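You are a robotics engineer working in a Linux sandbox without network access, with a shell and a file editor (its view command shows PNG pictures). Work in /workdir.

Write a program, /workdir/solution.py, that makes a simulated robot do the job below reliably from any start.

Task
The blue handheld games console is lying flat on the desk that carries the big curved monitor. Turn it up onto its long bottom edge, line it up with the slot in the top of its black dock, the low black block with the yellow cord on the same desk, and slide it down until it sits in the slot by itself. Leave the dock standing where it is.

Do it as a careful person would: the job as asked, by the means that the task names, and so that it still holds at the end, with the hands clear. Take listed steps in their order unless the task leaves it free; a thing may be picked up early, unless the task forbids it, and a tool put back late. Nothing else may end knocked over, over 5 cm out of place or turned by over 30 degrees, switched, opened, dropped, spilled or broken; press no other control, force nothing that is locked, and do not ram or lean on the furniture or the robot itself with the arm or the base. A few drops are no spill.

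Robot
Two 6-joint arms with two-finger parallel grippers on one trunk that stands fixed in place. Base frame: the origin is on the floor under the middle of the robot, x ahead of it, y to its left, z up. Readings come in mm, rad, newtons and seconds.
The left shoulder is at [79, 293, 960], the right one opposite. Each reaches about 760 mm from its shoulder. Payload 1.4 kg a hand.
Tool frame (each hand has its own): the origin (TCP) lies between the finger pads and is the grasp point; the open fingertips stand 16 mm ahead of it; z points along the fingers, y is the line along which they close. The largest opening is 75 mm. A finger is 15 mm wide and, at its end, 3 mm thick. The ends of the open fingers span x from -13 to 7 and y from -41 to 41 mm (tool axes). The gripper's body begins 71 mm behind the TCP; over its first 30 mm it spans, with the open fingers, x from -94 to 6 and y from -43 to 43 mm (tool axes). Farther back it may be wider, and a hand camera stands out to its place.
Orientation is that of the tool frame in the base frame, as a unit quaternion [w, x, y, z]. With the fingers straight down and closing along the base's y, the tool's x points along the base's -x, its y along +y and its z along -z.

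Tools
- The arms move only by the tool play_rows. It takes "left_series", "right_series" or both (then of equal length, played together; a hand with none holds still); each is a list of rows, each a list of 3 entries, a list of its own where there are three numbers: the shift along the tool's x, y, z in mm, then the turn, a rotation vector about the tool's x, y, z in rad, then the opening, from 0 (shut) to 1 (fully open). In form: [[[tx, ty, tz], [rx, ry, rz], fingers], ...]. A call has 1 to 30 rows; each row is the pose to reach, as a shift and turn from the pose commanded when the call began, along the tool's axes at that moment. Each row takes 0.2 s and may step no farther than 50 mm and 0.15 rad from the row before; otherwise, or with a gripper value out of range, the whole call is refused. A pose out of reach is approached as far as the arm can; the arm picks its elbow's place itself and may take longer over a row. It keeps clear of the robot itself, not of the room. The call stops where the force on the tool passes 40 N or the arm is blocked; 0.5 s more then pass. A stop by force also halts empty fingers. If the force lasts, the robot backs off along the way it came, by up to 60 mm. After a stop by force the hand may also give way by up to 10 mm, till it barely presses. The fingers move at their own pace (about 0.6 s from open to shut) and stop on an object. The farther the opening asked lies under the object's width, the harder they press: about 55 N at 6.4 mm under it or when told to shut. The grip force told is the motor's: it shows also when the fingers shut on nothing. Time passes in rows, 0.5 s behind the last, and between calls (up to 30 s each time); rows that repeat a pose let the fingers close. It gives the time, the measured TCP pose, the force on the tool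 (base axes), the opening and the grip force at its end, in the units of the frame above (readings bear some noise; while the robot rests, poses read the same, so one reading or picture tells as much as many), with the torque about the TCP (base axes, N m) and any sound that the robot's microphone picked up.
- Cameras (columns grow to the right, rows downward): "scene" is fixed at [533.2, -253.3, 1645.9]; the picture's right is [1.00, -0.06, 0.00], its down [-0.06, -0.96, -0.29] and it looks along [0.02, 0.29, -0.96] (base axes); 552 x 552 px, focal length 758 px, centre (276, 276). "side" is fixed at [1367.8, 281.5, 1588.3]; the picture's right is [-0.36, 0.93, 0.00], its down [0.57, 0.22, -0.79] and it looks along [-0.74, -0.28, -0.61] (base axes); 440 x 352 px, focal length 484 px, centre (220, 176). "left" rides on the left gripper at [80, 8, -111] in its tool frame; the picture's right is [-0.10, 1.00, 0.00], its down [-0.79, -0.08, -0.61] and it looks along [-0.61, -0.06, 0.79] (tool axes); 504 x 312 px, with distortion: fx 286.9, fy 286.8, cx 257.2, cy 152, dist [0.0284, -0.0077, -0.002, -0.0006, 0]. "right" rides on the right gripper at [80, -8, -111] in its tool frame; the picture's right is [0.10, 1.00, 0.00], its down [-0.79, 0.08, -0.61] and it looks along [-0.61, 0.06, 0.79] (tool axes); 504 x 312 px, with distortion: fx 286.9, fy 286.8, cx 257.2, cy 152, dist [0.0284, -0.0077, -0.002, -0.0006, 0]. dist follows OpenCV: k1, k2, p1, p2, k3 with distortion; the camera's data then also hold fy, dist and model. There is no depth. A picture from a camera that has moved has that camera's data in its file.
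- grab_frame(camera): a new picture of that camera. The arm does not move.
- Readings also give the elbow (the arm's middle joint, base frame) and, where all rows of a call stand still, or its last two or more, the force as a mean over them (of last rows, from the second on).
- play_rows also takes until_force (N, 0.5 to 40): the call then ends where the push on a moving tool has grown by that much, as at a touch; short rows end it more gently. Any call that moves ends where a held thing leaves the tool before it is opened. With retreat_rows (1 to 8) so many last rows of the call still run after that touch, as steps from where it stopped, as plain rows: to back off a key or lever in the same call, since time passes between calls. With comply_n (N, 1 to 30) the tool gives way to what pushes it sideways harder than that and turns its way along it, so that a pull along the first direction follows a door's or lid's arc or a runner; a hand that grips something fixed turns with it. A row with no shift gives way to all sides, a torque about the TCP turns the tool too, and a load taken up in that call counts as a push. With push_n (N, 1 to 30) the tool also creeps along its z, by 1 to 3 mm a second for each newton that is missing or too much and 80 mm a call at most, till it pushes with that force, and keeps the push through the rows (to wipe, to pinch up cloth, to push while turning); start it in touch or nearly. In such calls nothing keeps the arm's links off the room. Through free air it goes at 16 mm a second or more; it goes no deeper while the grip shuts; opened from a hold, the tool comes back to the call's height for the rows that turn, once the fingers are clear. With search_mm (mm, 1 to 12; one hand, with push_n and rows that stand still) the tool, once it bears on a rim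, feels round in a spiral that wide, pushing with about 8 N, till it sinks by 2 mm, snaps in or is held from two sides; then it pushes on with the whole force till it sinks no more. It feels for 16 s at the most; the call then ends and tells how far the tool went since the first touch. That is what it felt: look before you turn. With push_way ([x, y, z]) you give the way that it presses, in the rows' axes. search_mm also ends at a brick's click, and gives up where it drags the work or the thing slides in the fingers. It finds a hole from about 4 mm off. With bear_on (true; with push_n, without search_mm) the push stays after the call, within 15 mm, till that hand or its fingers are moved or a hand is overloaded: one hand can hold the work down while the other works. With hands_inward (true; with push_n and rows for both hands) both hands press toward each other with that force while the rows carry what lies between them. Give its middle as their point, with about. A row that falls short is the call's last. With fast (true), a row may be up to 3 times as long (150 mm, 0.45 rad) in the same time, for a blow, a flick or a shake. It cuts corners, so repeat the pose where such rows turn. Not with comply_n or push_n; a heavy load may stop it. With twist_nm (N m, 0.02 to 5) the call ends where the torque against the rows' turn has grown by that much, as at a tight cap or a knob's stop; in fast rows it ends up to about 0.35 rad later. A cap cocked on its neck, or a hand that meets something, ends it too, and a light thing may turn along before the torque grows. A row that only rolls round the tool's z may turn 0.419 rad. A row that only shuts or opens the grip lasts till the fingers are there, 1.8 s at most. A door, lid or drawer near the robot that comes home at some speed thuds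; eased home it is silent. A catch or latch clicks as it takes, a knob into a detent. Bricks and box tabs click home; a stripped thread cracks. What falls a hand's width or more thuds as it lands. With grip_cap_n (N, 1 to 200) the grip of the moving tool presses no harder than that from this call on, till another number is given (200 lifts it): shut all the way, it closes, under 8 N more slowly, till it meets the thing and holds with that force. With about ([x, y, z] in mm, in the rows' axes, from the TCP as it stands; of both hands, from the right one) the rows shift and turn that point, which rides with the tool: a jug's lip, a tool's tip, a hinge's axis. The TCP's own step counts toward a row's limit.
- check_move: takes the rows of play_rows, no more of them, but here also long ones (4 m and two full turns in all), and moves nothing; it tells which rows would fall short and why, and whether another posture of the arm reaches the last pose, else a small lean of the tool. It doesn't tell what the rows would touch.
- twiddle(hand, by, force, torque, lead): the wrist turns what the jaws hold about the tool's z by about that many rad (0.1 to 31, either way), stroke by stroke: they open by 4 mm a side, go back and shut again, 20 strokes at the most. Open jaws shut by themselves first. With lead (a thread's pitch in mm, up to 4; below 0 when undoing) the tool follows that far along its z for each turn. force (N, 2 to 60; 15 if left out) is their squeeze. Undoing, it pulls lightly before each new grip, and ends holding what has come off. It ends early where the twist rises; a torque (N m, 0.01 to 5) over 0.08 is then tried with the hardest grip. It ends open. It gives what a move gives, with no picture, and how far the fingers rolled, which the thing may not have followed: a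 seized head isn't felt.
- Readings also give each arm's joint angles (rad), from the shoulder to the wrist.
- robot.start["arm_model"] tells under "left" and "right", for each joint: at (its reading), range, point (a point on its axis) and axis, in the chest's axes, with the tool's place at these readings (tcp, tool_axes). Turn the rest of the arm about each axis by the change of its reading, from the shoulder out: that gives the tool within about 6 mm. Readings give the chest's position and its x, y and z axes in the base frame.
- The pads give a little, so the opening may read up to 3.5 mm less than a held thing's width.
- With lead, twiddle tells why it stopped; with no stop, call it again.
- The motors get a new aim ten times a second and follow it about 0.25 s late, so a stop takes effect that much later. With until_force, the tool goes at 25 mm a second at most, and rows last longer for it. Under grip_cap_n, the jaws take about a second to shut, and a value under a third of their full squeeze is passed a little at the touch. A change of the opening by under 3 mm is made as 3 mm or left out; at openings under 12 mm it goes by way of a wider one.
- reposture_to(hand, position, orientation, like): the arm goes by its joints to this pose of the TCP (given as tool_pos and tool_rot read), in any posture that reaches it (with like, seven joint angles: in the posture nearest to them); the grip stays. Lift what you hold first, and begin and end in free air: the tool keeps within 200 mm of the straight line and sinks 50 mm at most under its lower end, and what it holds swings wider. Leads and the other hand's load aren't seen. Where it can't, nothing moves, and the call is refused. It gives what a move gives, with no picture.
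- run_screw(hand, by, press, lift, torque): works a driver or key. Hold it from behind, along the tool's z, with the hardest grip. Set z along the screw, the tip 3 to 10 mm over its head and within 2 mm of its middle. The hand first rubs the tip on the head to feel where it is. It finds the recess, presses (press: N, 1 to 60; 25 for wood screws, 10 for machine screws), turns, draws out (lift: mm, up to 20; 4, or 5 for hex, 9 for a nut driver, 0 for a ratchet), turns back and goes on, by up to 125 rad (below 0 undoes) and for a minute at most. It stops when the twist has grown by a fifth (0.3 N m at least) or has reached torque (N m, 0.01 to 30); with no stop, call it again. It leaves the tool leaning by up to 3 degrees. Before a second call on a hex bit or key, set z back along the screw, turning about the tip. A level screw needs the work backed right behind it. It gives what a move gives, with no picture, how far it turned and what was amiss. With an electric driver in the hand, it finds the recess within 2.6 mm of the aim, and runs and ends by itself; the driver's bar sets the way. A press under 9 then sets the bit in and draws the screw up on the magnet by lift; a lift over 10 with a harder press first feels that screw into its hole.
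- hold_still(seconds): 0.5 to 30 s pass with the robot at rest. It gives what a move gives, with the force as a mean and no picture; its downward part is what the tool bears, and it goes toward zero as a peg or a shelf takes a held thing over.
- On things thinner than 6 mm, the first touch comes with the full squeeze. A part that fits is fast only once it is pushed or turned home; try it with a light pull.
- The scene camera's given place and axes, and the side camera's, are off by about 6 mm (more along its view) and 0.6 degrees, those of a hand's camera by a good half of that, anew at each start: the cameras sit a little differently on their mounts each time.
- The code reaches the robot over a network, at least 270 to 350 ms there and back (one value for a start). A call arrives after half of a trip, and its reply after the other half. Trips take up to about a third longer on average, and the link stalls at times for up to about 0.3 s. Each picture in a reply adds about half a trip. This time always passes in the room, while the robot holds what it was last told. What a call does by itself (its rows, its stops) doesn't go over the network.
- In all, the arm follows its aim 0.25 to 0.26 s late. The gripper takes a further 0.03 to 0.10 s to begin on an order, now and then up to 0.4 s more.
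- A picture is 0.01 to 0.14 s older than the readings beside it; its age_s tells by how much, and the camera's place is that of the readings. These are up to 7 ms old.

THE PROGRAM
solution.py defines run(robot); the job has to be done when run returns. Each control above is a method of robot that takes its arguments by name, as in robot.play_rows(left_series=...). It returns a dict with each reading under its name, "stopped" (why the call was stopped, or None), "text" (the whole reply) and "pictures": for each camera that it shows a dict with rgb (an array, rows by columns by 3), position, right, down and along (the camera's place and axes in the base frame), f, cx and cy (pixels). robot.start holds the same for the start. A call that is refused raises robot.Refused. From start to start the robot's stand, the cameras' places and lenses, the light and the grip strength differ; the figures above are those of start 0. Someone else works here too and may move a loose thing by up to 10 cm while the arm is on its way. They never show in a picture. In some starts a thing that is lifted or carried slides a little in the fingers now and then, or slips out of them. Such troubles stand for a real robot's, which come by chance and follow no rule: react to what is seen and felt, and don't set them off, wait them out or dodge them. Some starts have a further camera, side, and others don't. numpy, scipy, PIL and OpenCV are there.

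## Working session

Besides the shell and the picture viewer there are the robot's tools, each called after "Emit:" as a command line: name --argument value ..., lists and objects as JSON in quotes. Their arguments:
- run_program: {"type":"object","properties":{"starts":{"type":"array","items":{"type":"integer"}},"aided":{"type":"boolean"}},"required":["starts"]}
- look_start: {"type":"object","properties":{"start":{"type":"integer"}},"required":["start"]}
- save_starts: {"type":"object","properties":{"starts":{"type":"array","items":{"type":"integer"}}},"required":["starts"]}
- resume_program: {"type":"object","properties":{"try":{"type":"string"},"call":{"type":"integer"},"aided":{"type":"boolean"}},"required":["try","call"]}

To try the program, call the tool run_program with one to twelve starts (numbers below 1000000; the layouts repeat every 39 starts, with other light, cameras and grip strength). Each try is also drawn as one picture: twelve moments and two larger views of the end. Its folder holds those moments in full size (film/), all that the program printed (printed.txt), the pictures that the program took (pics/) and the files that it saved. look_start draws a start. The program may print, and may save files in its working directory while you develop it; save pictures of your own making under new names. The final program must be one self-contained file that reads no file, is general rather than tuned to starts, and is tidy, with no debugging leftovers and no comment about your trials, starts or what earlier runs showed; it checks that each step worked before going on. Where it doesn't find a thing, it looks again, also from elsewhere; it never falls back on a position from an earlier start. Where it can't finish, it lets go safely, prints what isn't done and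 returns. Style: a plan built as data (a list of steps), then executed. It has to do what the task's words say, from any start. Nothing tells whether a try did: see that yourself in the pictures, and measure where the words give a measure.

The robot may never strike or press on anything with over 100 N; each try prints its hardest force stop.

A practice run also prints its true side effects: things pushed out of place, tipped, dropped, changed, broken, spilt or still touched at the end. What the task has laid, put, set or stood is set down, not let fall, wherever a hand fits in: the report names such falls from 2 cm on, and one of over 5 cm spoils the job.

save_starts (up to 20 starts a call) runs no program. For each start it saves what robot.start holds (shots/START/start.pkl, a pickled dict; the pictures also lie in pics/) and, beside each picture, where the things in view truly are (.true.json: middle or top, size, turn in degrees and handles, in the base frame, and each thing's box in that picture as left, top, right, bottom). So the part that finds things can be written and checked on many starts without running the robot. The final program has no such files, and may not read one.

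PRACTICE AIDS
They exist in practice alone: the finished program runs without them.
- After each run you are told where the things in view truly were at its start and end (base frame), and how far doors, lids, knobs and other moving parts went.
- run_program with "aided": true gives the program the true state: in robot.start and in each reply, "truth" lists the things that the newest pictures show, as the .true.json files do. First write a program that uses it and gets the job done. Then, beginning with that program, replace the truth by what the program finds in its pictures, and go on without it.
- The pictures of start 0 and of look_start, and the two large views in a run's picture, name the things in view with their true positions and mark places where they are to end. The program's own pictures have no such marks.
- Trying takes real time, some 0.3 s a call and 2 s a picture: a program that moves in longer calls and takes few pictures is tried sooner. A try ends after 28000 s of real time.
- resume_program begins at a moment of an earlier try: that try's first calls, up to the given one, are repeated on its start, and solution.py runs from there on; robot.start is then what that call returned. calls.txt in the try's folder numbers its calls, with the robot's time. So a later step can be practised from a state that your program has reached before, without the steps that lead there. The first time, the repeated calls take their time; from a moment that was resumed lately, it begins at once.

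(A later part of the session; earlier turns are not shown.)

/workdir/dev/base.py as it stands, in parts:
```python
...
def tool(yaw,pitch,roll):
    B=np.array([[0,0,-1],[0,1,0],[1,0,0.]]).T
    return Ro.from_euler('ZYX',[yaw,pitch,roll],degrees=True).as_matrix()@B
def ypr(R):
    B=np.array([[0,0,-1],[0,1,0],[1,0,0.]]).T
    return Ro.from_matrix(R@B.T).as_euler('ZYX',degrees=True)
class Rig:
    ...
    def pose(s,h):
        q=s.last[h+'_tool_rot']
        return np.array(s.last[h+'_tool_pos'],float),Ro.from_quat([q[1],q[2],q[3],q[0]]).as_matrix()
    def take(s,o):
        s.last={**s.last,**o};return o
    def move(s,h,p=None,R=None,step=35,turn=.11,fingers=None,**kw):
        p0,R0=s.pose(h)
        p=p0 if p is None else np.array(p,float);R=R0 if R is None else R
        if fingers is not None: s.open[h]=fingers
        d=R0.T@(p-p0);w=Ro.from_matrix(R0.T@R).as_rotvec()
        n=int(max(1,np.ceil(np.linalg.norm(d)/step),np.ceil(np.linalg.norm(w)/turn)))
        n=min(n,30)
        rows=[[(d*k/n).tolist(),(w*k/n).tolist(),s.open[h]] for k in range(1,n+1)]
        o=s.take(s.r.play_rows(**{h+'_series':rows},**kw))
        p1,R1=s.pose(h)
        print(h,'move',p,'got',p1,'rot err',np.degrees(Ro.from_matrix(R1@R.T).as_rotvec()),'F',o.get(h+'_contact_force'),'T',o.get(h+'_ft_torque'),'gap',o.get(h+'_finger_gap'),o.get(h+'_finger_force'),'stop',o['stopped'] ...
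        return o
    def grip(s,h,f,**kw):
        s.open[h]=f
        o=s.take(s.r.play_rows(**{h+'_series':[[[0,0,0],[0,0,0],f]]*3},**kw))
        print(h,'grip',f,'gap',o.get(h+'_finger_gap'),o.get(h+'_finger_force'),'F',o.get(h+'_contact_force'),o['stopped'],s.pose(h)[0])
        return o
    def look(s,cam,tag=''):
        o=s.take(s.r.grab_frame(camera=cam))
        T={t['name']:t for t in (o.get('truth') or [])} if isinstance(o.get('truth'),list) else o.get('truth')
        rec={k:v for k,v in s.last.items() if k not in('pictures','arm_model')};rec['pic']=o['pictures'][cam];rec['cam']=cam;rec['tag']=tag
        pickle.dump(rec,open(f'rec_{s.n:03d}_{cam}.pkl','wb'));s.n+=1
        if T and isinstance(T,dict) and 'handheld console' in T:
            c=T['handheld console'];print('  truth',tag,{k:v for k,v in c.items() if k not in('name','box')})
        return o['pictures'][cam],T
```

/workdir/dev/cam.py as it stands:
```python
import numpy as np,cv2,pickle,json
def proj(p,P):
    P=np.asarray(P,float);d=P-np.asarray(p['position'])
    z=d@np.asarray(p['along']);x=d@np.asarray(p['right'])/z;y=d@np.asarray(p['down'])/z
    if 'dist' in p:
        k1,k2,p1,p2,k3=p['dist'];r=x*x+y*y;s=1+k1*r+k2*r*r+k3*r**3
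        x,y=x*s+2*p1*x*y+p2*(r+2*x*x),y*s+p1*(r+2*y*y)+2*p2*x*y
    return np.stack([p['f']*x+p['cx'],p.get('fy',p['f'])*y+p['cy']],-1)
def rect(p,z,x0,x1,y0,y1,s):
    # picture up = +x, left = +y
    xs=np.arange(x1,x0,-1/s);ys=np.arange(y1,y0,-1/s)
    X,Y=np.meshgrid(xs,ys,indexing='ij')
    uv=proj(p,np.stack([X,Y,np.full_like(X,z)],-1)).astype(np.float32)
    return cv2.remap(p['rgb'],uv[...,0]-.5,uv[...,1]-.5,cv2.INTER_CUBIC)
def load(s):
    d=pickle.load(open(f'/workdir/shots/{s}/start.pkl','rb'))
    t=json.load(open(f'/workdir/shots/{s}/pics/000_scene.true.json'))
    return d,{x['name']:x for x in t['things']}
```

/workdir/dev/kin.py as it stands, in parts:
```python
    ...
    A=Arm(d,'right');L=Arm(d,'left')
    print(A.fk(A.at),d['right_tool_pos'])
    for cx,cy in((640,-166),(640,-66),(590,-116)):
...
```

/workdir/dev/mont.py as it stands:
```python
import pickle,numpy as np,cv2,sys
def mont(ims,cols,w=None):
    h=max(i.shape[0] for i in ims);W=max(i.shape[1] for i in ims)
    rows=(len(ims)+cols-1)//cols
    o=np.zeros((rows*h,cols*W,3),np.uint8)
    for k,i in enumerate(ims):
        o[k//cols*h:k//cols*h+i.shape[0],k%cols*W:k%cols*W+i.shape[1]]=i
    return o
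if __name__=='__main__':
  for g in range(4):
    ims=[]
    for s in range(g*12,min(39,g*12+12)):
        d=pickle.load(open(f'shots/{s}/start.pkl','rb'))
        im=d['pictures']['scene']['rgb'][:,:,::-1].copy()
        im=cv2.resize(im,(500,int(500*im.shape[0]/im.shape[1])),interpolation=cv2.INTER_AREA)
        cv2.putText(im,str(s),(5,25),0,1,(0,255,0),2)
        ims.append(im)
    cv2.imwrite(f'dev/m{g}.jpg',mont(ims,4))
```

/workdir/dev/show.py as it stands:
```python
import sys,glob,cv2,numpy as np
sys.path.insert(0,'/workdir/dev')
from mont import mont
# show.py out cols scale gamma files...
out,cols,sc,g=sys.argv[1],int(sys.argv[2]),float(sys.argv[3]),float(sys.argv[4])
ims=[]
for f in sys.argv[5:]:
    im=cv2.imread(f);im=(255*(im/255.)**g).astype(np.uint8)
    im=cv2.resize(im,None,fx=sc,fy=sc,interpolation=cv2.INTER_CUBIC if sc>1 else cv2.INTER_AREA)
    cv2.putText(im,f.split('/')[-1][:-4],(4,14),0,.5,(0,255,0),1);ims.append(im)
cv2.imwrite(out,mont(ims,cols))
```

View /workdir/dev/a.jpg

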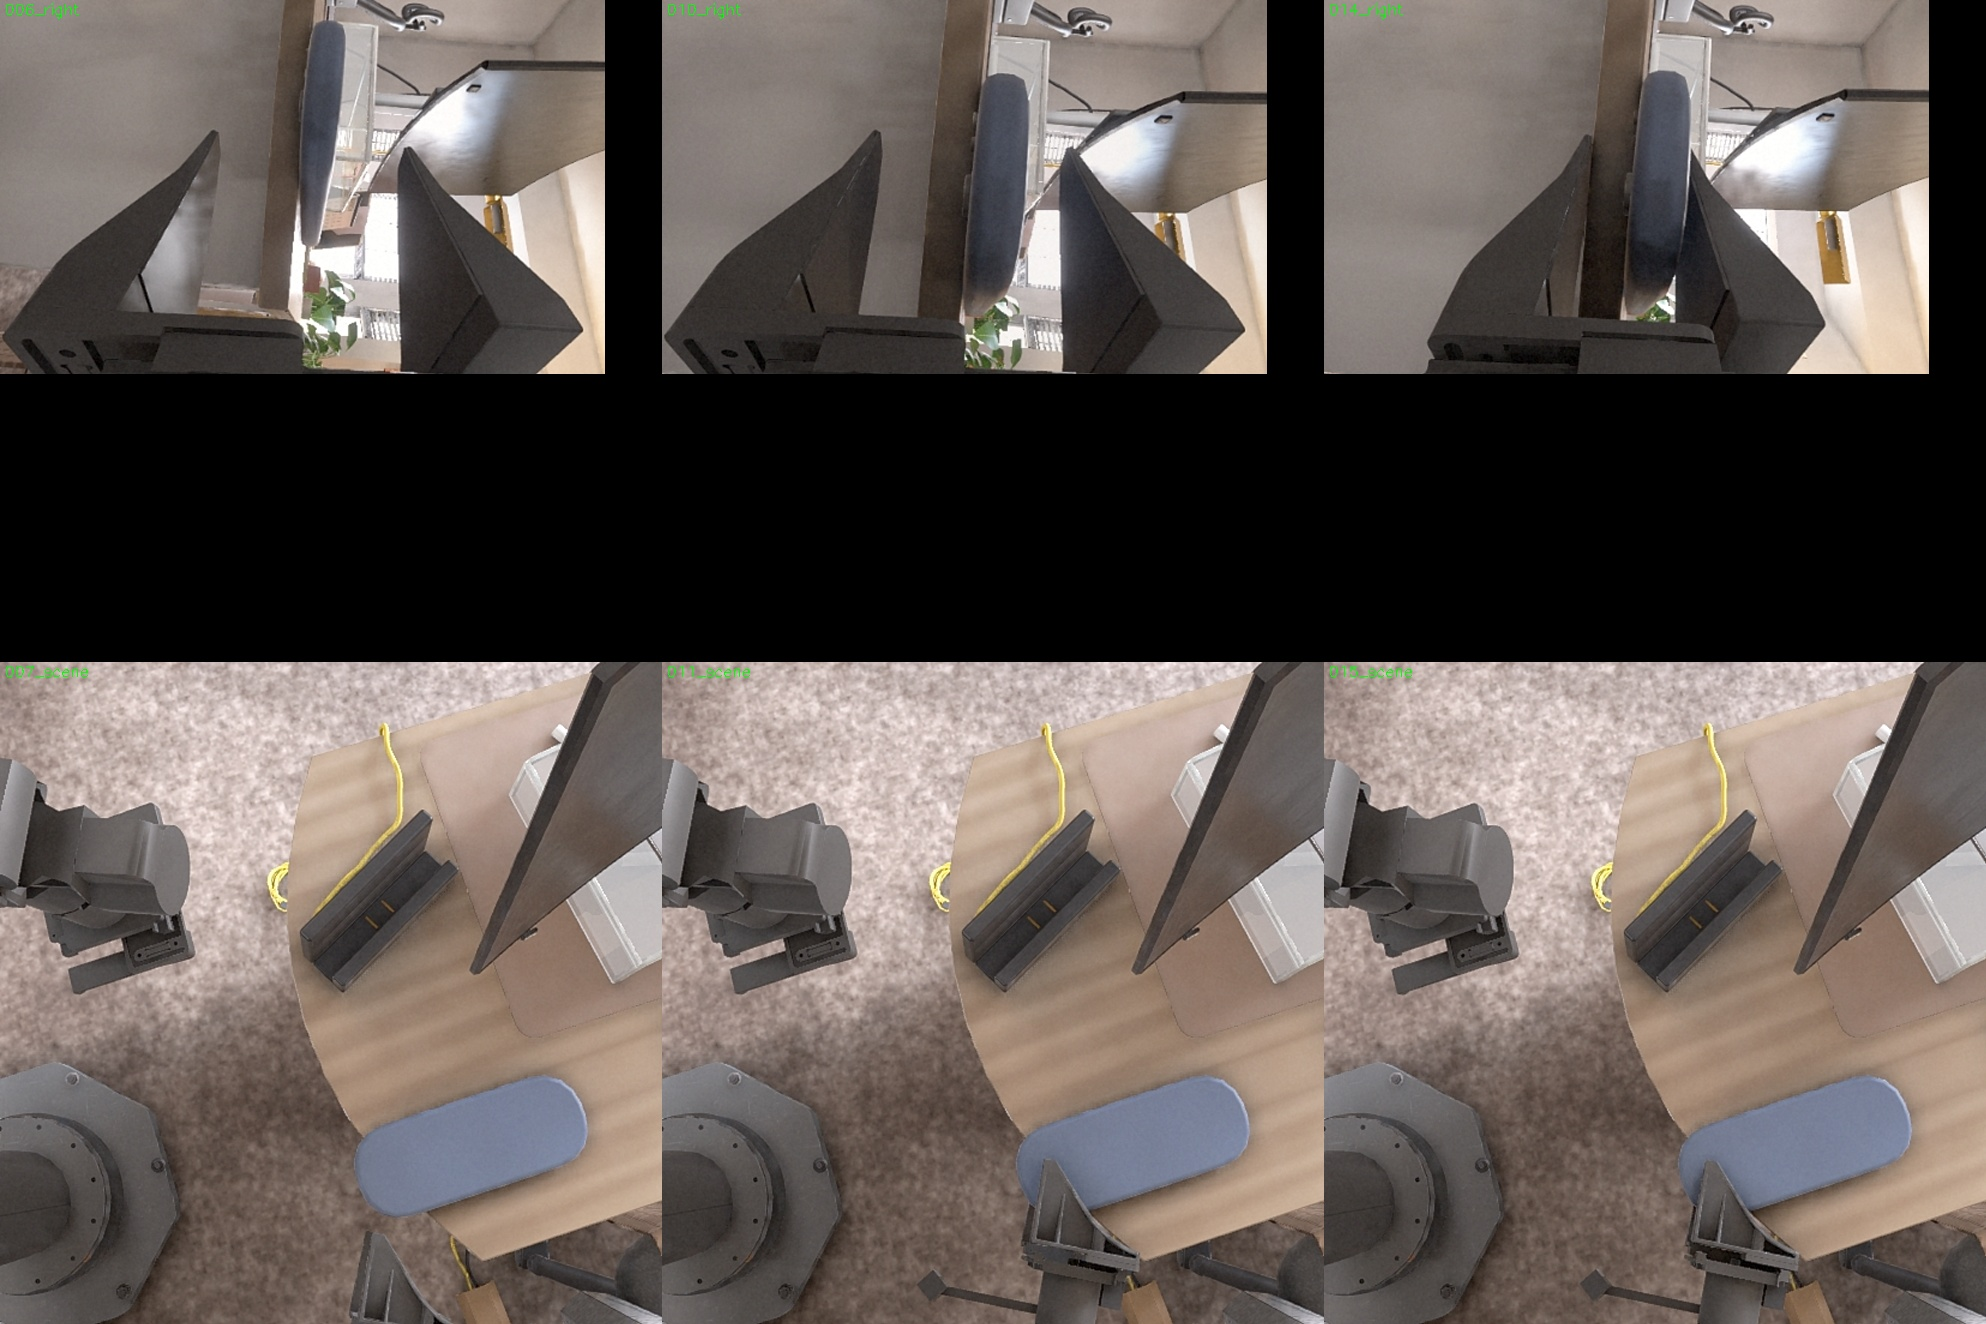

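```bash
cd /workdir; cat > dev/v2.py <<'E'
import sys,glob;sys.path.insert(0,'dev')
from cam import *;from mont import mont
from scipy.spatial.transform import Rotation as Ro
ims=[]
for f in sorted(glob.glob('runs/004_start27/rec_*scene.pkl'))[1:3]:
    r=pickle.load(open(f,'rb'));p=r['pic'];q=r['right_tool_rot'];R=Ro.from_quat([*q[1:],q[0]]).as_matrix();t=np.array(r['right_tool_pos'])
    s=3.;X,Z=np.meshgrid(np.arange(130,-130,-1/s),np.arange(80,-200,-1/s))
    P=t+X[...,None]*R[:,0]+Z[...,None]*R[:,2]+R[:,1]*r['right_finger_gap']/2
    uv=proj(p,P).astype(np.float32);im=cv2.remap(p['rgb'],uv[...,0]-.5,uv[...,1]-.5,cv2.INTER_CUBIC)
    im=(255*(im/255.)**.6).astype(np.uint8)[:,:,::-1].copy()
    for x in range(-120,130,20): cv2.line(im,(int((130-x)*s),0),(int((130-x)*s),2000),(0,200,0),1);cv2.putText(im,str(x),(int((130-x)*s),12),0,.45,(0,0,255))
    for z in range(-200,80,20): cv2.line(im,(0,int((80-z)*s)),(2000,int((80-z)*s)),(0,200,0),1);cv2.putText(im,str(z),(0,int((80-z)*s)),0,.45,(0,0,255))
    ims.append(im)
cv2.imwrite('dev/a.jpg',mont(ims,2))
E
python3 dev/v2.py
```

```text
(no output)
```

View /workdir/dev/a.jpg

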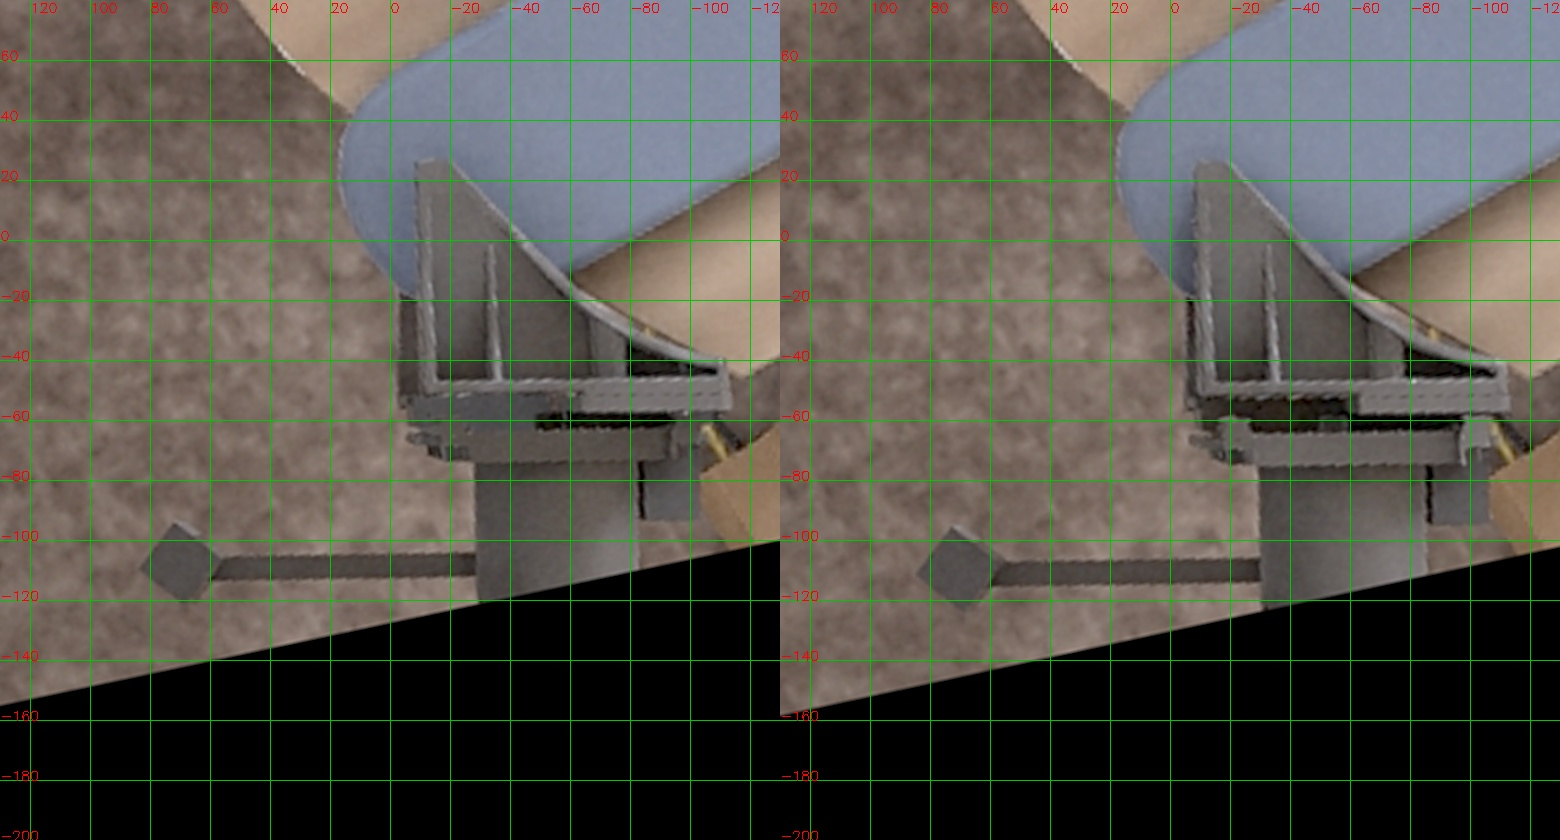

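```bash
cd /workdir; cat > dev/e1.py <<'E'
def run(robot):
    g=Rig(robot)
    c=np.array([640,-116,729.])
    g.move('left',[380,150,900],tool(0,75,0))
    R=tool(45,7,90);z=R[:,2]
    tcp=c+[-115,-5,8]
    g.move('right',tcp-110*z+[0,0,60],tool(45,30,60))
    g.move('right',tcp-70*z,R);g.move('right',tcp-70*z,R)
    g.look('right');g.look('scene')
    g.move('right',tcp,R,step=10);g.move('right',tcp,R)
    g.look('right');g.look('scene')
    g.move('right',tcp+[0,0,14],R,step=3,fingers=0.4)
    g.grip('right',0)
    g.look('right');g.look('scene')
    if g.last['right_finger_gap']>25: g.grip('right',1);return
    p,R=g.pose('right')
    g.move('right',p+[0,0,30],R,step=8)
    g.look('right');g.look('scene')
    print(g.take(robot.hold_still(seconds=3))['right_contact_force'])
    g.look('scene')
    g.move('right',p+[0,0,60],R,step=8)
    for a in (30,30,30):
        p,R=g.pose('right')
        g.move('right',p,Ro.from_euler('x',-a,degrees=True).as_matrix()@R,turn=.06)
        g.look('scene')
    g.look('right')
    print(g.take(robot.hold_still(seconds=10))['right_contact_force'])
    g.look('scene');g.look('left');g.look('side')
E
sed -i "s/c=T\['handheld console'\];print('  truth',tag,{k:v for k,v in c.items() if k not in('name','box')})/c=T['handheld console'];print('  truth',cam,tag,[v for k,v in c.items() if k not in('name','box','size')])/" dev/base.py
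cat dev/base.py dev/e1.py > solution.py
```

```text
(no output)
```

Emit:
run_program --starts '[27]' --aided true

```text
start 27: the program ran to its end; ended at 50 s after 31 calls; force stops 0; side effects: handheld is still touched; picture: runs/005_start27/film.png
truly, at the start (base frame, mm): handheld console middle [640.0, -116.0, 729.0], turned 0.0 degrees; console dock slot top [628.0, 135.0, 732.0], turned 28.0 degrees; console dock middle [628.0, 135.0, 770.0], turned 28.0 degrees; curved monitor power button middle [719.0, 39.0, 901.0], slid to -0.0 (shut 0.0, open 2.0)
truly, at the end (base frame, mm): handheld console middle [615.0, -144.0, 770.0], turned -4.0 degrees; console dock slot top [628.0, 135.0, 732.0], turned 28.0 degrees; console dock middle [628.0, 135.0, 770.0], turned 28.0 degrees; curved monitor power button middle [719.0, 39.0, 901.0], slid to -0.0 (shut 0.0, open 2.0); coiled earphone lead middle [900.0, -70.0, 724.0], turned 117.0 degrees
truly, parts that move: curved monitor power button slides from 0 (shut) to 2 (open) mm: -0 at the start, -0 to -0 on the way, -0 at the end
 None q [0.084, 1.337, 0.0, 1.918, -1.529, 0.862, 1.464]
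right move [ 525. -121.  737.] got [ 524.5 -119.9  736.3] rot err [0.13 0.14 0.25] F [-0.3, -0.7, 4.0] T [-0.02, 0.09, 0.06] gap 75.0 0.1 stop None q [0.084, 1.347, 0.0, 1.913, -1.529, 0.869, 1.471]
  truth right  [[640.0, -116.0, 729.0], 0.0, 90, [720.0, 738.0]]
  truth scene  [[640.0, -116.0, 729.0], 0.0, 90, [720.0, 738.0]]
right move [ 525. -121.  751.] got [ 522.6 -121.1  741.9] rot err [ 0.26  0.68 -0.03] F [2.9, 0.1, -7.4] T [0.03, -0.04, 0.05] gap 30.2 0.1 stop None q [0.082, 1.321, 0.0, 1.943, -1.527, 0.873, 1.475]
right grip 0 gap 18.2 51.8 F [0.9, -0.3, -2.8] None [ 525.  -119.9  754.5]
  truth right  [[643.0, -115.0, 736.0], 0.0, 85, [719.0, 754.0]]
  truth scene  [[643.0, -115.0, 736.0], 0.0, 85, [719.0, 754.0]]
right move [ 525.  -119.9  784.5] got [ 523.3 -120.6  770.6] rot err [-0.43  2.79 -0.32] F [1.0, -1.2, -5.5] T [0.08, -0.19, 0.03] gap 17.9 52.2 stop None q [0.084, 1.211, 0.0, 2.012, -1.489, 0.871, 1.463]
  truth right  [[639.0, -117.0, 744.0], -1.0, 84, [717.0, 771.0]]
  truth scene  [[639.0, -117.0, 744.0], -1.0, 84, [717.0, 771.0]]
[1.5, -0.5, -5.5]
  truth scene  [[639.0, -117.0, 744.0], -1.0, 84, [717.0, 772.0]]
right move [ 525.  -119.9  814.5] got [ 519.  -122.2  791. ] rot err [-0.04  6.56 -0.87] F [2.0, 0.9, -7.3] T [-0.07, 0.17, 0.03] gap 17.8 52.2 stop None q [0.08, 1.098, 0.0, 2.093, -1.4, 0.876, 1.478]
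right move [ 519.  -122.2  791. ] got [ 517.5 -123.8  798.9] rot err [-0.   -1.73  0.19] F [1.0, -0.5, -5.4] T [0.1, 0.01, 0.07] gap 17.8 52.0 stop None q [0.164, 0.738, 0.0, 2.175, -0.799, 1.159, 0.942]
  truth scene  [[627.0, -131.0, 765.0], -5.0, 54, [715.0, 815.0]]
right move [ 517.5 -123.8  798.9] got [ 517.1 -122.5  803.6] rot err [ 0.31 -1.49  0.76] F [1.8, 0.4, -3.3] T [0.1, -0.01, 0.06] gap 17.8 51.7 stop None q [0.323, 0.59, 0.0, 2.086, -0.398, 1.581, 0.614]
  truth scene  [[622.0, -132.0, 769.0], -5.0, 24, [718.0, 821.0]]
right move [ 517.1 -122.5  803.6] got [ 508.9 -126.3  800.7] rot err [-0.48  2.18  0.34] F [-4.9, -3.3, -2.6] T [0.13, 0.3, 0.02] gap 17.8 52.4 stop None q [0.49, 0.635, 0.0, 1.89, -0.052, 2.028, 0.389]
  truth scene  [[614.0, -145.0, 769.0], -4.0, 8, [719.0, 820.0]]
  truth right  [[614.0, -145.0, 769.0], -4.0, 8, [719.0, 820.0]]
[-3.7, -2.6, -1.6]
  truth scene  [[615.0, -144.0, 770.0], -4.0, 8, [719.0, 820.0]]
  truth left  [[615.0, -144.0, 770.0], -4.0, 8, [719.0, 820.0]]
  truth side  [[615.0, -144.0, 770.0], -4.0, 8, [719.0, 820.0]]
```

```bash
cd /workdir; R=$(ls -d runs/* | tail -1); cut -c1-230 $R/printed.txt | head -24;  python3 dev/show.py dev/a.jpg 4 .95 0.7 $(ls $R/pics/*right.png | sed -n '3,6p') $(ls $R/pics/*scene.png | sed -n '4p;5p;10p') $(ls $R/pics/*left.png | tail -1)
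```

```text
left move [380. 150. 900.] got [380.  151.1 897.6] rot err [-0.01  0.75  0.11] F [7.2, -4.0, 0.2] T [0.05, 0.07, 0.06] gap 75.0 0.0 stop None q [0.433, 0.293, 0.0, 1.805, 0.82, 1.674, 0.424]
right move [ 447.8  -198.2   810.41] got [ 451.1 -198.   815.2] rot err [-0.55 -0.96 -0.23] F [-1.3, 1.6, 4.6] T [-0.13, 0.03, -0.02] gap 75.0 0.1 stop None q [-0.056, 0.517, 0.0, 2.389, -0.637, 0.878, 0.532]
right move [ 475.87 -170.13  745.53] got [ 471.1 -176.2  754. ] rot err [-5.29  0.6   1.29] F [0.0, -0.8, 3.4] T [-0.05, 0.03, -0.03] gap 75.0 0.1 stop None q [-0.072, 1.171, 0.0, 2.227, -1.531, 0.724, 1.286]
right move [ 475.87 -170.13  745.53] got [ 472.5 -175.5  752.6] rot err [-5.01  0.84  1.27] F [-0.2, 0.2, 3.8] T [-0.04, 0.07, -0.08] gap 75.0 0.1 stop None q [-0.07, 1.18, 0.0, 2.215, -1.531, 0.723, 1.295]
  truth right  [[640.0, -116.0, 729.0], 0.0, 90, [720.0, 738.0]]
  truth scene  [[640.0, -116.0, 729.0], 0.0, 90, [720.0, 738.0]]
right move [ 525. -121.  737.] got [ 523.9 -119.2  739.3] rot err [ 0.01 -0.4   0.75] F [-1.6, -1.1, 3.9] T [0.0, -0.01, 0.06] gap 75.0 0.0 stop None q [0.084, 1.337, 0.0, 1.918, -1.529, 0.862, 1.464]
right move [ 525. -121.  737.] got [ 524.5 -119.9  736.3] rot err [0.13 0.14 0.25] F [-0.3, -0.7, 4.0] T [-0.02, 0.09, 0.06] gap 75.0 0.1 stop None q [0.084, 1.347, 0.0, 1.913, -1.529, 0.869, 1.471]
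  truth right  [[640.0, -116.0, 729.0], 0.0, 90, [720.0, 738.0]]
  truth scene  [[640.0, -116.0, 729.0], 0.0, 90, [720.0, 738.0]]
right move [ 525. -121.  751.] got [ 522.6 -121.1  741.9] rot err [ 0.26  0.68 -0.03] F [2.9, 0.1, -7.4] T [0.03, -0.04, 0.05] gap 30.2 0.1 stop None q [0.082, 1.321, 0.0, 1.943, -1.527, 0.873, 1.475]
right grip 0 gap 18.2 51.8 F [0.9, -0.3, -2.8] None [ 525.  -119.9  754.5]
  truth right  [[643.0, -115.0, 736.0], 0.0, 85, [719.0, 754.0]]
  truth scene  [[643.0, -115.0, 736.0], 0.0, 85, [719.0, 754.0]]
right move [ 525.  -119.9  784.5] got [ 523.3 -120.6  770.6] rot err [-0.43  2.79 -0.32] F [1.0, -1.2, -5.5] T [0.08, -0.19, 0.03] gap 17.9 52.2 stop None q [0.084, 1.211, 0.0, 2.012, -1.489, 0.871, 1.463]
  truth right  [[639.0, -117.0, 744.0], -1.0, 84, [717.0, 771.0]]
  truth scene  [[639.0, -117.0, 744.0], -1.0, 84, [717.0, 771.0]]
[1.5, -0.5, -5.5]
  truth scene  [[639.0, -117.0, 744.0], -1.0, 84, [717.0, 772.0]]
right move [ 525.  -119.9  814.5] got [ 519.  -122.2  791. ] rot err [-0.04  6.56 -0.87] F [2.0, 0.9, -7.3] T [-0.07, 0.17, 0.03] gap 17.8 52.2 stop None q [0.08, 1.098, 0.0, 2.093, -1.4, 0.876, 1.478]
right move [ 519.  -122.2  791. ] got [ 517.5 -123.8  798.9] rot err [-0.   -1.73  0.19] F [1.0, -0.5, -5.4] T [0.1, 0.01, 0.07] gap 17.8 52.0 stop None q [0.164, 0.738, 0.0, 2.175, -0.799, 1.159, 0.942]
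  truth scene  [[627.0, -131.0, 765.0], -5.0, 54, [715.0, 815.0]]
right move [ 517.5 -123.8  798.9] got [ 517.1 -122.5  803.6] rot err [ 0.31 -1.49  0.76] F [1.8, 0.4, -3.3] T [0.1, -0.01, 0.06] gap 17.8 51.7 stop None q [0.323, 0.59, 0.0, 2.086, -0.398, 1.581, 0.614]
  truth scene  [[622.0, -132.0, 769.0], -5.0, 24, [718.0, 821.0]]
```

View /workdir/dev/a.jpg

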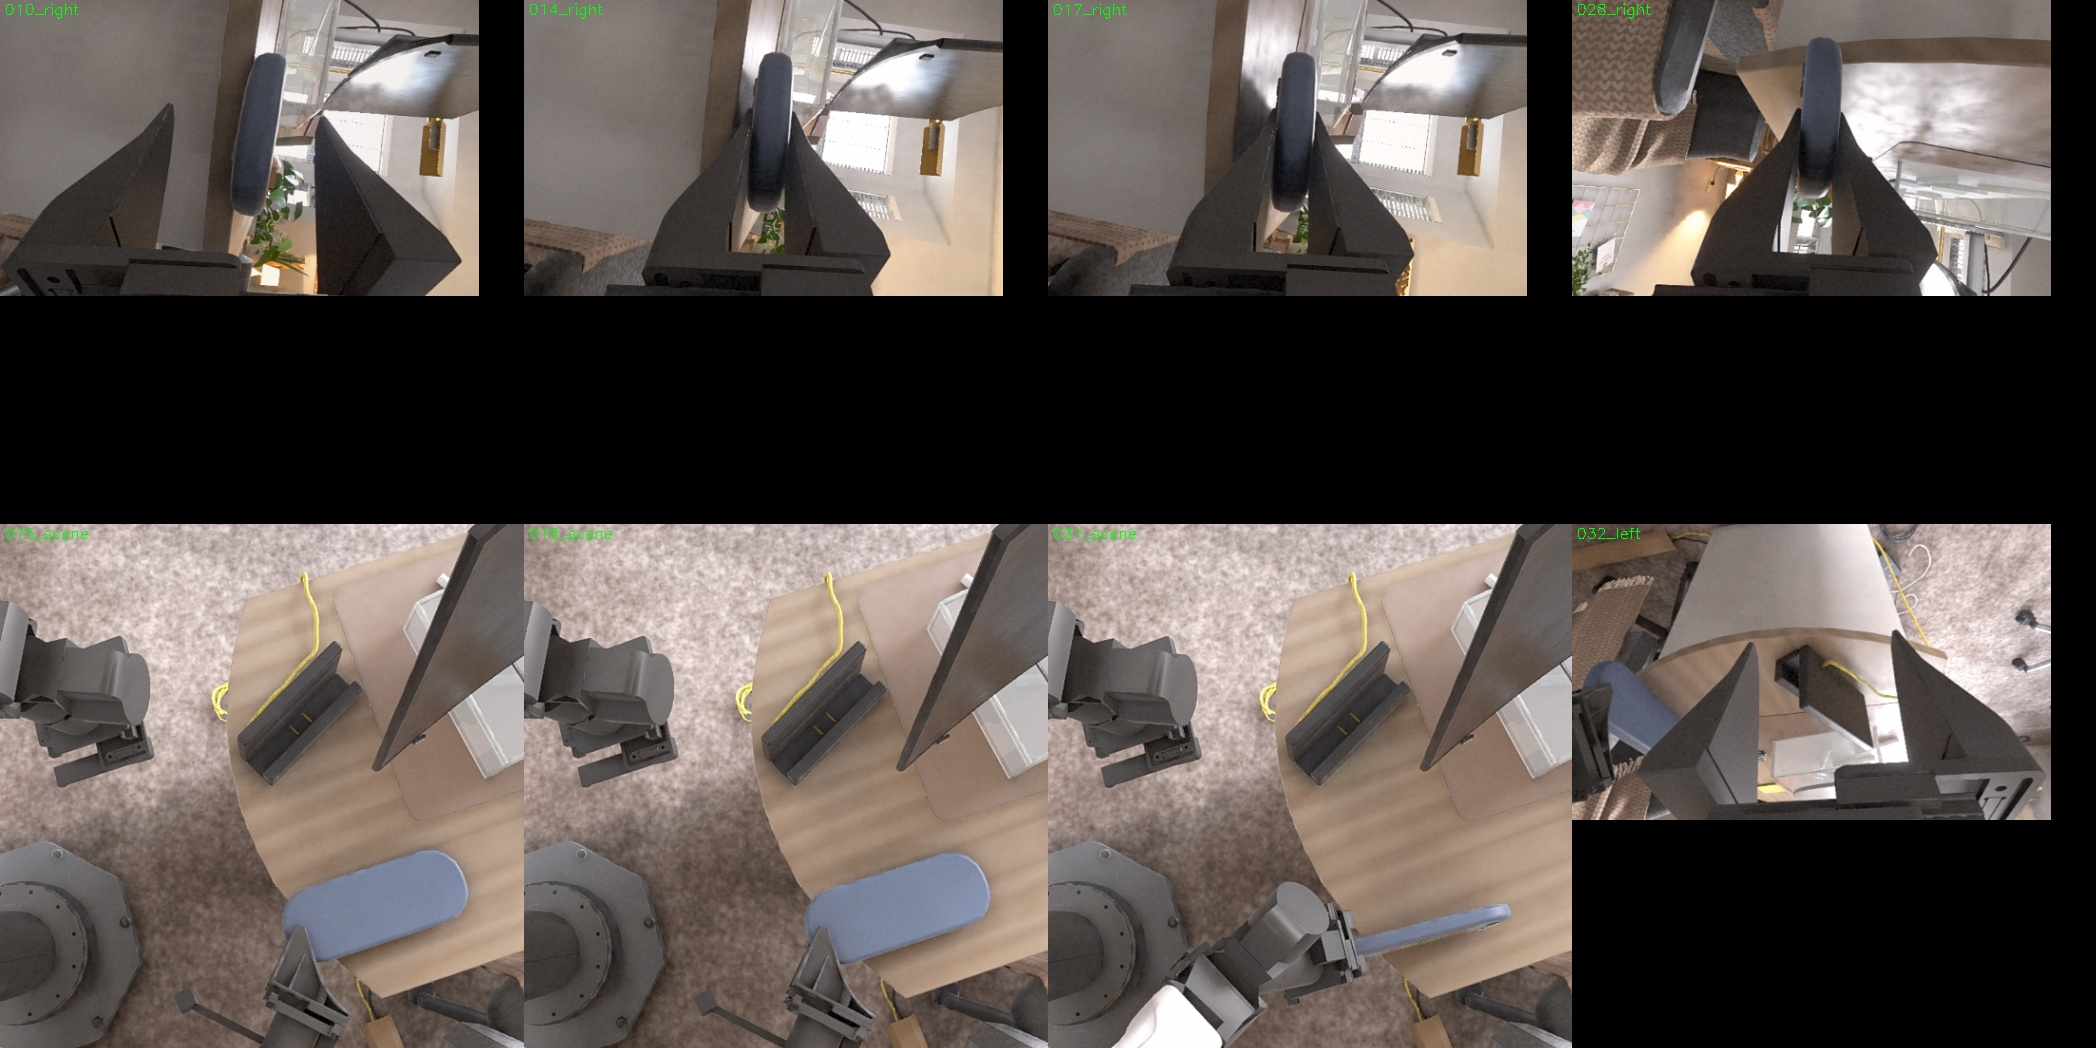

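```bash
cd /workdir; tail -5 runs/005_start27/calls.txt; cat > dev/e1.py <<'E'
def run(robot):
    g=Rig(robot);g.open['right']=0.
    p,R=g.pose('right');print(p,ypr(R))
    g.move('right',p+[20,20,0],R,step=8)
    for k in range(3):
        p,R=g.pose('right')
        g.move('right',p+[0,0,25],R,step=6)
        g.look('right');print(ypr(g.pose('right')[1]))
    g.look('scene')
    for k in range(2):
        print(g.take(robot.hold_still(seconds=15))['right_contact_force'])
        g.look('right')
    p,R=g.pose('right')
    g.move('right',p+[0,50,0],R,step=25);g.move('right',p,R,step=25)
    g.look('right');print(ypr(g.pose('right')[1]))
    g.move('left',[400,120,850],tool(-40,55,0));g.look('left')
E
cat dev/base.py dev/e1.py > solution.py
```

```text
27 37.4 s grab_frame
28 48.4 s hold_still
29 48.8 s grab_frame
30 49.3 s grab_frame
31 49.9 s grab_frame
```

Emit:
resume_program --try "005_start27" --call 31 --aided true

```text
start 27: the program ran to its end; ended at 99 s after 17 calls; force stops 0; side effects: handheld is still touched; picture: runs/006_start27/film.png
truly, at the start (base frame, mm): handheld console middle [640.0, -116.0, 729.0], turned 0.0 degrees; console dock slot top [628.0, 135.0, 732.0], turned 28.0 degrees; console dock middle [628.0, 135.0, 770.0], turned 28.0 degrees; curved monitor power button middle [719.0, 39.0, 901.0], slid to -0.0 (shut 0.0, open 2.0)
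truly, at the end (base frame, mm): handheld console middle [624.0, -128.0, 817.0], turned -4.0 degrees; console dock slot top [628.0, 135.0, 732.0], turned 28.0 degrees; console dock middle [628.0, 135.0, 770.0], turned 28.0 degrees; curved monitor power button middle [719.0, 39.0, 901.0], slid to -0.0 (shut 0.0, open 2.0); coiled earphone lead middle [900.0, -70.0, 724.0], turned 117.0 degrees
truly, parts that move: curved monitor power button slides from 0 (shut) to 2 (open) mm: -0 at the start, -0 to -0 on the way, -0 at the end
[ 509.3 -125.5  800.9] [-10.35  44.8   -7.  ]
right move [ 529.3 -105.5  800.9] got [ 529.6 -106.7  801.7] rot err [-0.32  0.14  0.48] F [-7.2, -3.6, -1.3] T [0.14, 0.26, 0.1] gap 17.8 51.9 stop None q [0.508, 0.716, 0.0, 1.738, 0.026, 2.037, 0.394]
right move [ 529.6 -106.7  826.7] got [ 524.4 -108.9  812.2] rot err [-0.82  1.38 -0.05] F [0.2, -0.8, -6.7] T [0.09, 0.23, 0.07] gap 17.8 52.1 stop None q [0.51, 0.686, 0.0, 1.724, 0.099, 2.039, 0.394]
  truth right  [[629.0, -128.0, 776.0], -3.0, 10, [722.0, 830.0]]
[-11.34  46.08  -8.99]
right move [ 524.4 -108.9  837.2] got [ 522.8 -109.   836. ] rot err [ 0.01  0.15 -0.01] F [-0.1, -0.8, -5.6] T [0.12, 0.29, 0.07] gap 17.8 51.6 stop None q [0.511, 0.634, 0.0, 1.703, 0.175, 2.039, 0.396]
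  truth right  [[627.0, -128.0, 800.0], -3.0, 10, [746.0, 855.0]]
[-11.37  46.23  -9.02]
right move [ 522.8 -109.   861. ] got [ 521.2 -109.1  861.1] rot err [ 0.05 -0.14  0.15] F [1.0, -0.8, -5.7] T [0.14, 0.27, 0.03] gap 17.8 52.0 stop None q [0.513, 0.583, 0.0, 1.677, 0.251, 2.039, 0.398]
  truth right  [[626.0, -127.0, 825.0], -3.0, 10, [771.0, 879.0]]
[-11.13  46.1   -8.9 ]
  truth scene  [[626.0, -127.0, 825.0], -3.0, 10, [771.0, 879.0]]
[0.5, -0.9, -5.1]
  truth right  [[627.0, -126.0, 828.0], -3.0, 9, [774.0, 881.0]]
[1.9, 0.7, -5.1]
  truth right  [[627.0, -125.0, 829.0], -3.0, 9, [776.0, 883.0]]
right move [522.5 -57.8 864.5] got [525.  -56.4 878.2] rot err [ 0.63 -1.25  0.21] F [-6.7, -6.2, -3.5] T [0.1, 0.26, 0.06] gap 17.8 52.6 stop None q [0.607, 0.654, 0.0, 1.492, 0.37, 2.096, 0.48]
right move [ 522.5 -107.8  864.5] got [ 520.5 -109.6  853.8] rot err [-1.05  0.95 -0.73] F [7.1, 5.4, -4.3] T [-0.06, 0.37, -0.06] gap 17.8 51.9 stop None q [0.517, 0.604, 0.0, 1.669, 0.258, 2.056, 0.41]
  truth right  [[624.0, -128.0, 817.0], -4.0, 11, [762.0, 873.0]]
[-13.03  46.47 -10.32]
left move [400. 120. 850.] got [402.3 119.  852.3] rot err [ 0.05 -0.54  0.36] F [-0.9, -0.2, 1.3] T [0.06, 0.11, 0.07] gap 75.0 0.0 stop None q [0.452, 0.223, 0.0, 2.192, 0.12, 1.44, -0.199]
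  truth left  [[624.0, -128.0, 817.0], -4.0, 11, [762.0, 873.0]]
```

```bash
cd /workdir; R=$(ls -d runs/* | tail -1); echo $R; cut -c1-230 $R/printed.txt | head -8;  python3 dev/show.py dev/a.jpg 3 1 0.7 $(ls $R/pics/*right.png | tail -6 | sed -n '1p;2p;3p;6p') $(ls $R/pics/*left.png | tail -1)
```

```text
runs/006_start27
[ 509.3 -125.5  800.9] [-10.35  44.8   -7.  ]
right move [ 529.3 -105.5  800.9] got [ 529.6 -106.7  801.7] rot err [-0.32  0.14  0.48] F [-7.2, -3.6, -1.3] T [0.14, 0.26, 0.1] gap 17.8 51.9 stop None q [0.508, 0.716, 0.0, 1.738, 0.026, 2.037, 0.394]
right move [ 529.6 -106.7  826.7] got [ 524.4 -108.9  812.2] rot err [-0.82  1.38 -0.05] F [0.2, -0.8, -6.7] T [0.09, 0.23, 0.07] gap 17.8 52.1 stop None q [0.51, 0.686, 0.0, 1.724, 0.099, 2.039, 0.394]
  truth right  [[629.0, -128.0, 776.0], -3.0, 10, [722.0, 830.0]]
[-11.34  46.08  -8.99]
right move [ 524.4 -108.9  837.2] got [ 522.8 -109.   836. ] rot err [ 0.01  0.15 -0.01] F [-0.1, -0.8, -5.6] T [0.12, 0.29, 0.07] gap 17.8 51.6 stop None q [0.511, 0.634, 0.0, 1.703, 0.175, 2.039, 0.396]
  truth right  [[627.0, -128.0, 800.0], -3.0, 10, [746.0, 855.0]]
[-11.37  46.23  -9.02]
```

View /workdir/dev/a.jpg

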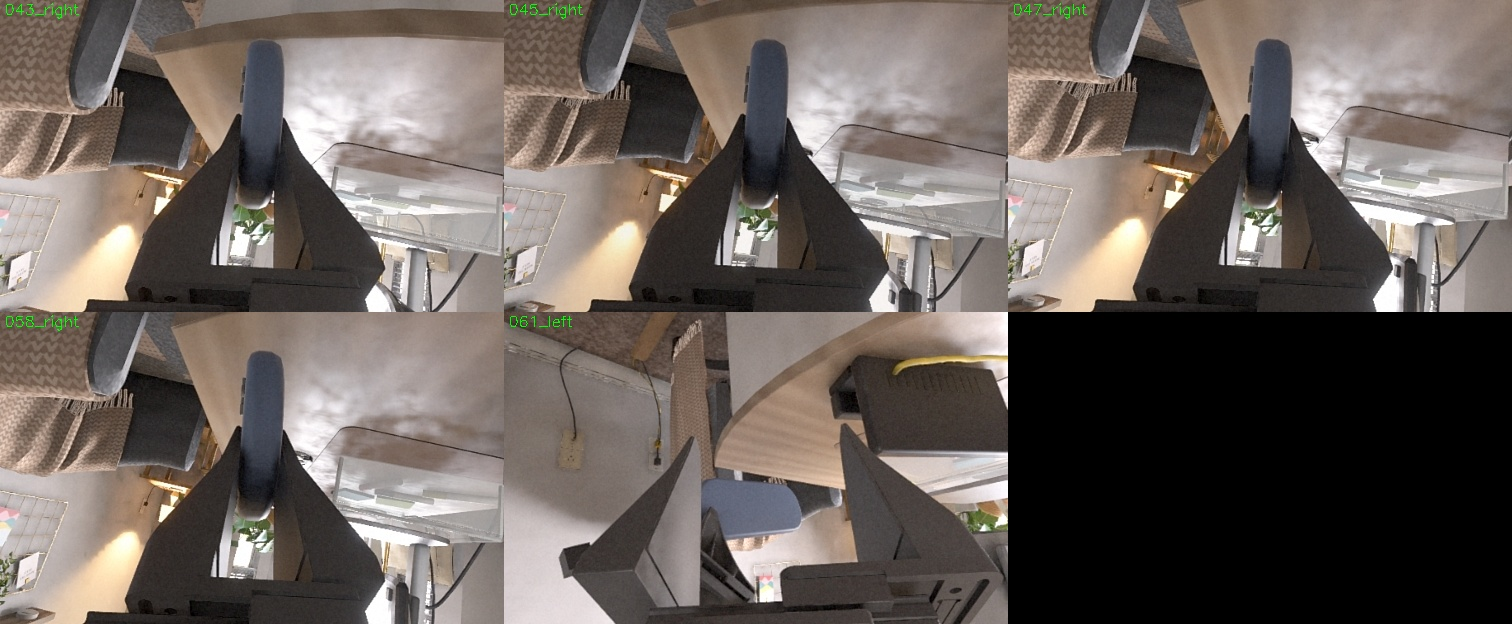

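```bash
cd /workdir; cat > dev/geo.py <<'E'
def T_(R=None,p=(0,0,0)):
    M=np.eye(4);M[:3,:3]=np.eye(3) if R is None else R;M[:3,3]=p;return M
def rot(seq,a): return Ro.from_euler(seq,a,degrees=True).as_matrix()
inv=np.linalg.inv
def fk(m,q):
    M=np.eye(4);J=[]
    for i in (0,1,3,4,5,6):
        a=np.array(m['axis'][i]);a=a/np.linalg.norm(a);p=np.array(m['point'][i])
        J.append((M[:3,:3]@a,M[:3,:3]@p+M[:3,3]))
        R=Ro.from_rotvec(a*(q[i]-m['at'][i])).as_matrix();M=M@T_(R,p-R@p)
    M=M@T_(np.array(m['tool_axes']).T,m['tcp'])
    J=np.array([np.r_[np.cross(a,M[:3,3]-p),200*a] for a,p in J]).T
    return M,J
def ik(start,h,G,q0,margin=.04):
    m=start['arm_model'][h];G=G.copy();G[:3,3]-=start['chest position'];f=[0,1,3,4,5,6]
    lo,hi=np.array(m['range'])[f].T;lo=lo+margin;hi=hi-margin;lo[2]=max(lo[2],.35);q=np.array(q0,float)
    for k in range(60):
        M,J=fk(m,q);e=np.r_[G[:3,3]-M[:3,3],200*Ro.from_matrix(G[:3,:3]@M[:3,:3].T).as_rotvec()]
        if np.linalg.norm(e)<.3:break
        q[f]=np.clip(q[f]+np.clip(np.linalg.solve(J.T@J+25*np.eye(6),J.T@e),-.3,.3),lo,hi)
    return q,np.linalg.norm(e)
E
cat > dev/e1.py <<'E'
def go(g,h,M,it=1,**kw):
    for k in range(it):
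        g.move(h,M[:3,3],M[:3,:3],**kw)
        p,R=g.pose(h)
        if np.linalg.norm(p-M[:3,3])<2 and Ro.from_matrix(R@M[:3,:3].T).magnitude()<.012:break
def run(robot):
    g=Rig(robot);S=robot.start
    T={t['name']:t for t in S['truth']}
    d=T['console dock'];D=T_(rot('z',d['yaw']),[*d['centre'][:2],720])
    go(g,'left',T_(tool(0,80,0),[330,330,920]))
    go(g,'right',T_(tool(30,60,0),[400,-300,860]))
    _,T=g.look('scene','park')
    G=T_(tool(45,0,90),[-110,-12,0])
    def cons(c,rho,lift=0):
        return T_(rot('z',c['yaw']),[*c['centre'][:2],720+lift])@T_(None,[0,46,0])@T_(rot('x',-rho))@T_(None,[0,-46,9])
    c=c0=T['handheld console']
    def view(target,dirn,dist):
        yaw,pitch=dirn
        R=tool(yaw,pitch+25,0);v=rot('ZY',[yaw,pitch])[:,0]
        return T_(R,target-dist*v-R@[80,8,-111])
    go(g,'left',view(np.array(c['centre']),(-45,30),330));g.look('left','edge')
    go(g,'left',view((D@[-10,0,70,1])[:3],(d['yaw']-70,38),330),step=25);g.look('left','dock')
    for rho in range(0,40,2):
        q,e=ik(S,'right',cons(c,rho)@G,[.1,1.3,0,1.9,-1.4,.9,1.4])
        if e<1:break
    print('rho',rho,q)
    P=T_(None,[0,0,-6])@cons(c,rho)@G
    go(g,'right',T_(None,[-45,-70,70])@cons(c,35)@G);g.look('right','high')
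    go(g,'right',T_(None,[-20,-65,0])@P,2);g.look('right','pre');_,T=g.look('scene','pre')
    c=T['handheld console']
    if np.linalg.norm(np.array(c['centre'])-c0['centre'])>3: print('MOVED',c0,c);return
    for k in range(3):
        go(g,'right',P,3,step=12);g.look('right','in');_,T=g.look('scene','in')
        c=T['handheld console']
        if np.linalg.norm(np.array(c['centre'])-c0['centre'])>8: print('MOVED',c0,c);return
        go(g,'right',T_(None,[0,0,8])@P,step=2,fingers=.45)
        g.grip('right',0)
        if 14<g.last['right_finger_gap']<22:break
        g.grip('right',1);P=T_(None,[-7,0,0])@P
    else: return
    g.look('right','held');g.look('scene','held')
    for r_ in (35,60,90):
        go(g,'right',cons(c,r_,25)@T_(rot('y',-3))@G if r_<60 else cons(c,r_,30)@G,2,step=12,turn=.07)
    g.look('right','up');g.look('left','up');_,T=g.look('scene','up')
    def dk(u,n,z): return D@T_(rot('x',-90),[u,n,12+46+z])@G
    for tag,a in(('side',(-10,-85,15)),('sidehi',(-10,-85,62)),('near',(-10,-25,62))):
        if g.last['right_finger_gap']<10: print('LOST');g.look('scene','lost');return
        go(g,'right',dk(*a),3,step=12,turn=.06)
        g.look('right',tag);g.look('left',tag);g.look('scene',tag)
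E
cat dev/base.py dev/geo.py dev/e1.py > solution.py; sed -i "s/^        print(h,'move'/        s.log.append(0);(open('log.txt','a').write if 1 else 0)(' '.join(map(str,(h,'move'/; s/o.get(h+'_joint angles'))$/o.get(h+'_joint angles'))))+'\\\\n')/" solution.py; sed -i "s/        if T and isinstance(T,dict) and 'handheld console' in T:/        if cam=='scene' and tag in ('up','near','lost') and T and 'handheld console' in T:/" solution.py; python3 -c "import solution"; grep -n "log.txt" solution.py | cut -c1-150
```

```text
28:        s.log.append(0);(open('log.txt','a').write if 1 else 0)(' '.join(map(str,(h,'move',p,'got',p1,'rot err',np.degrees(Ro.from_matrix(R1@R.T).a
```

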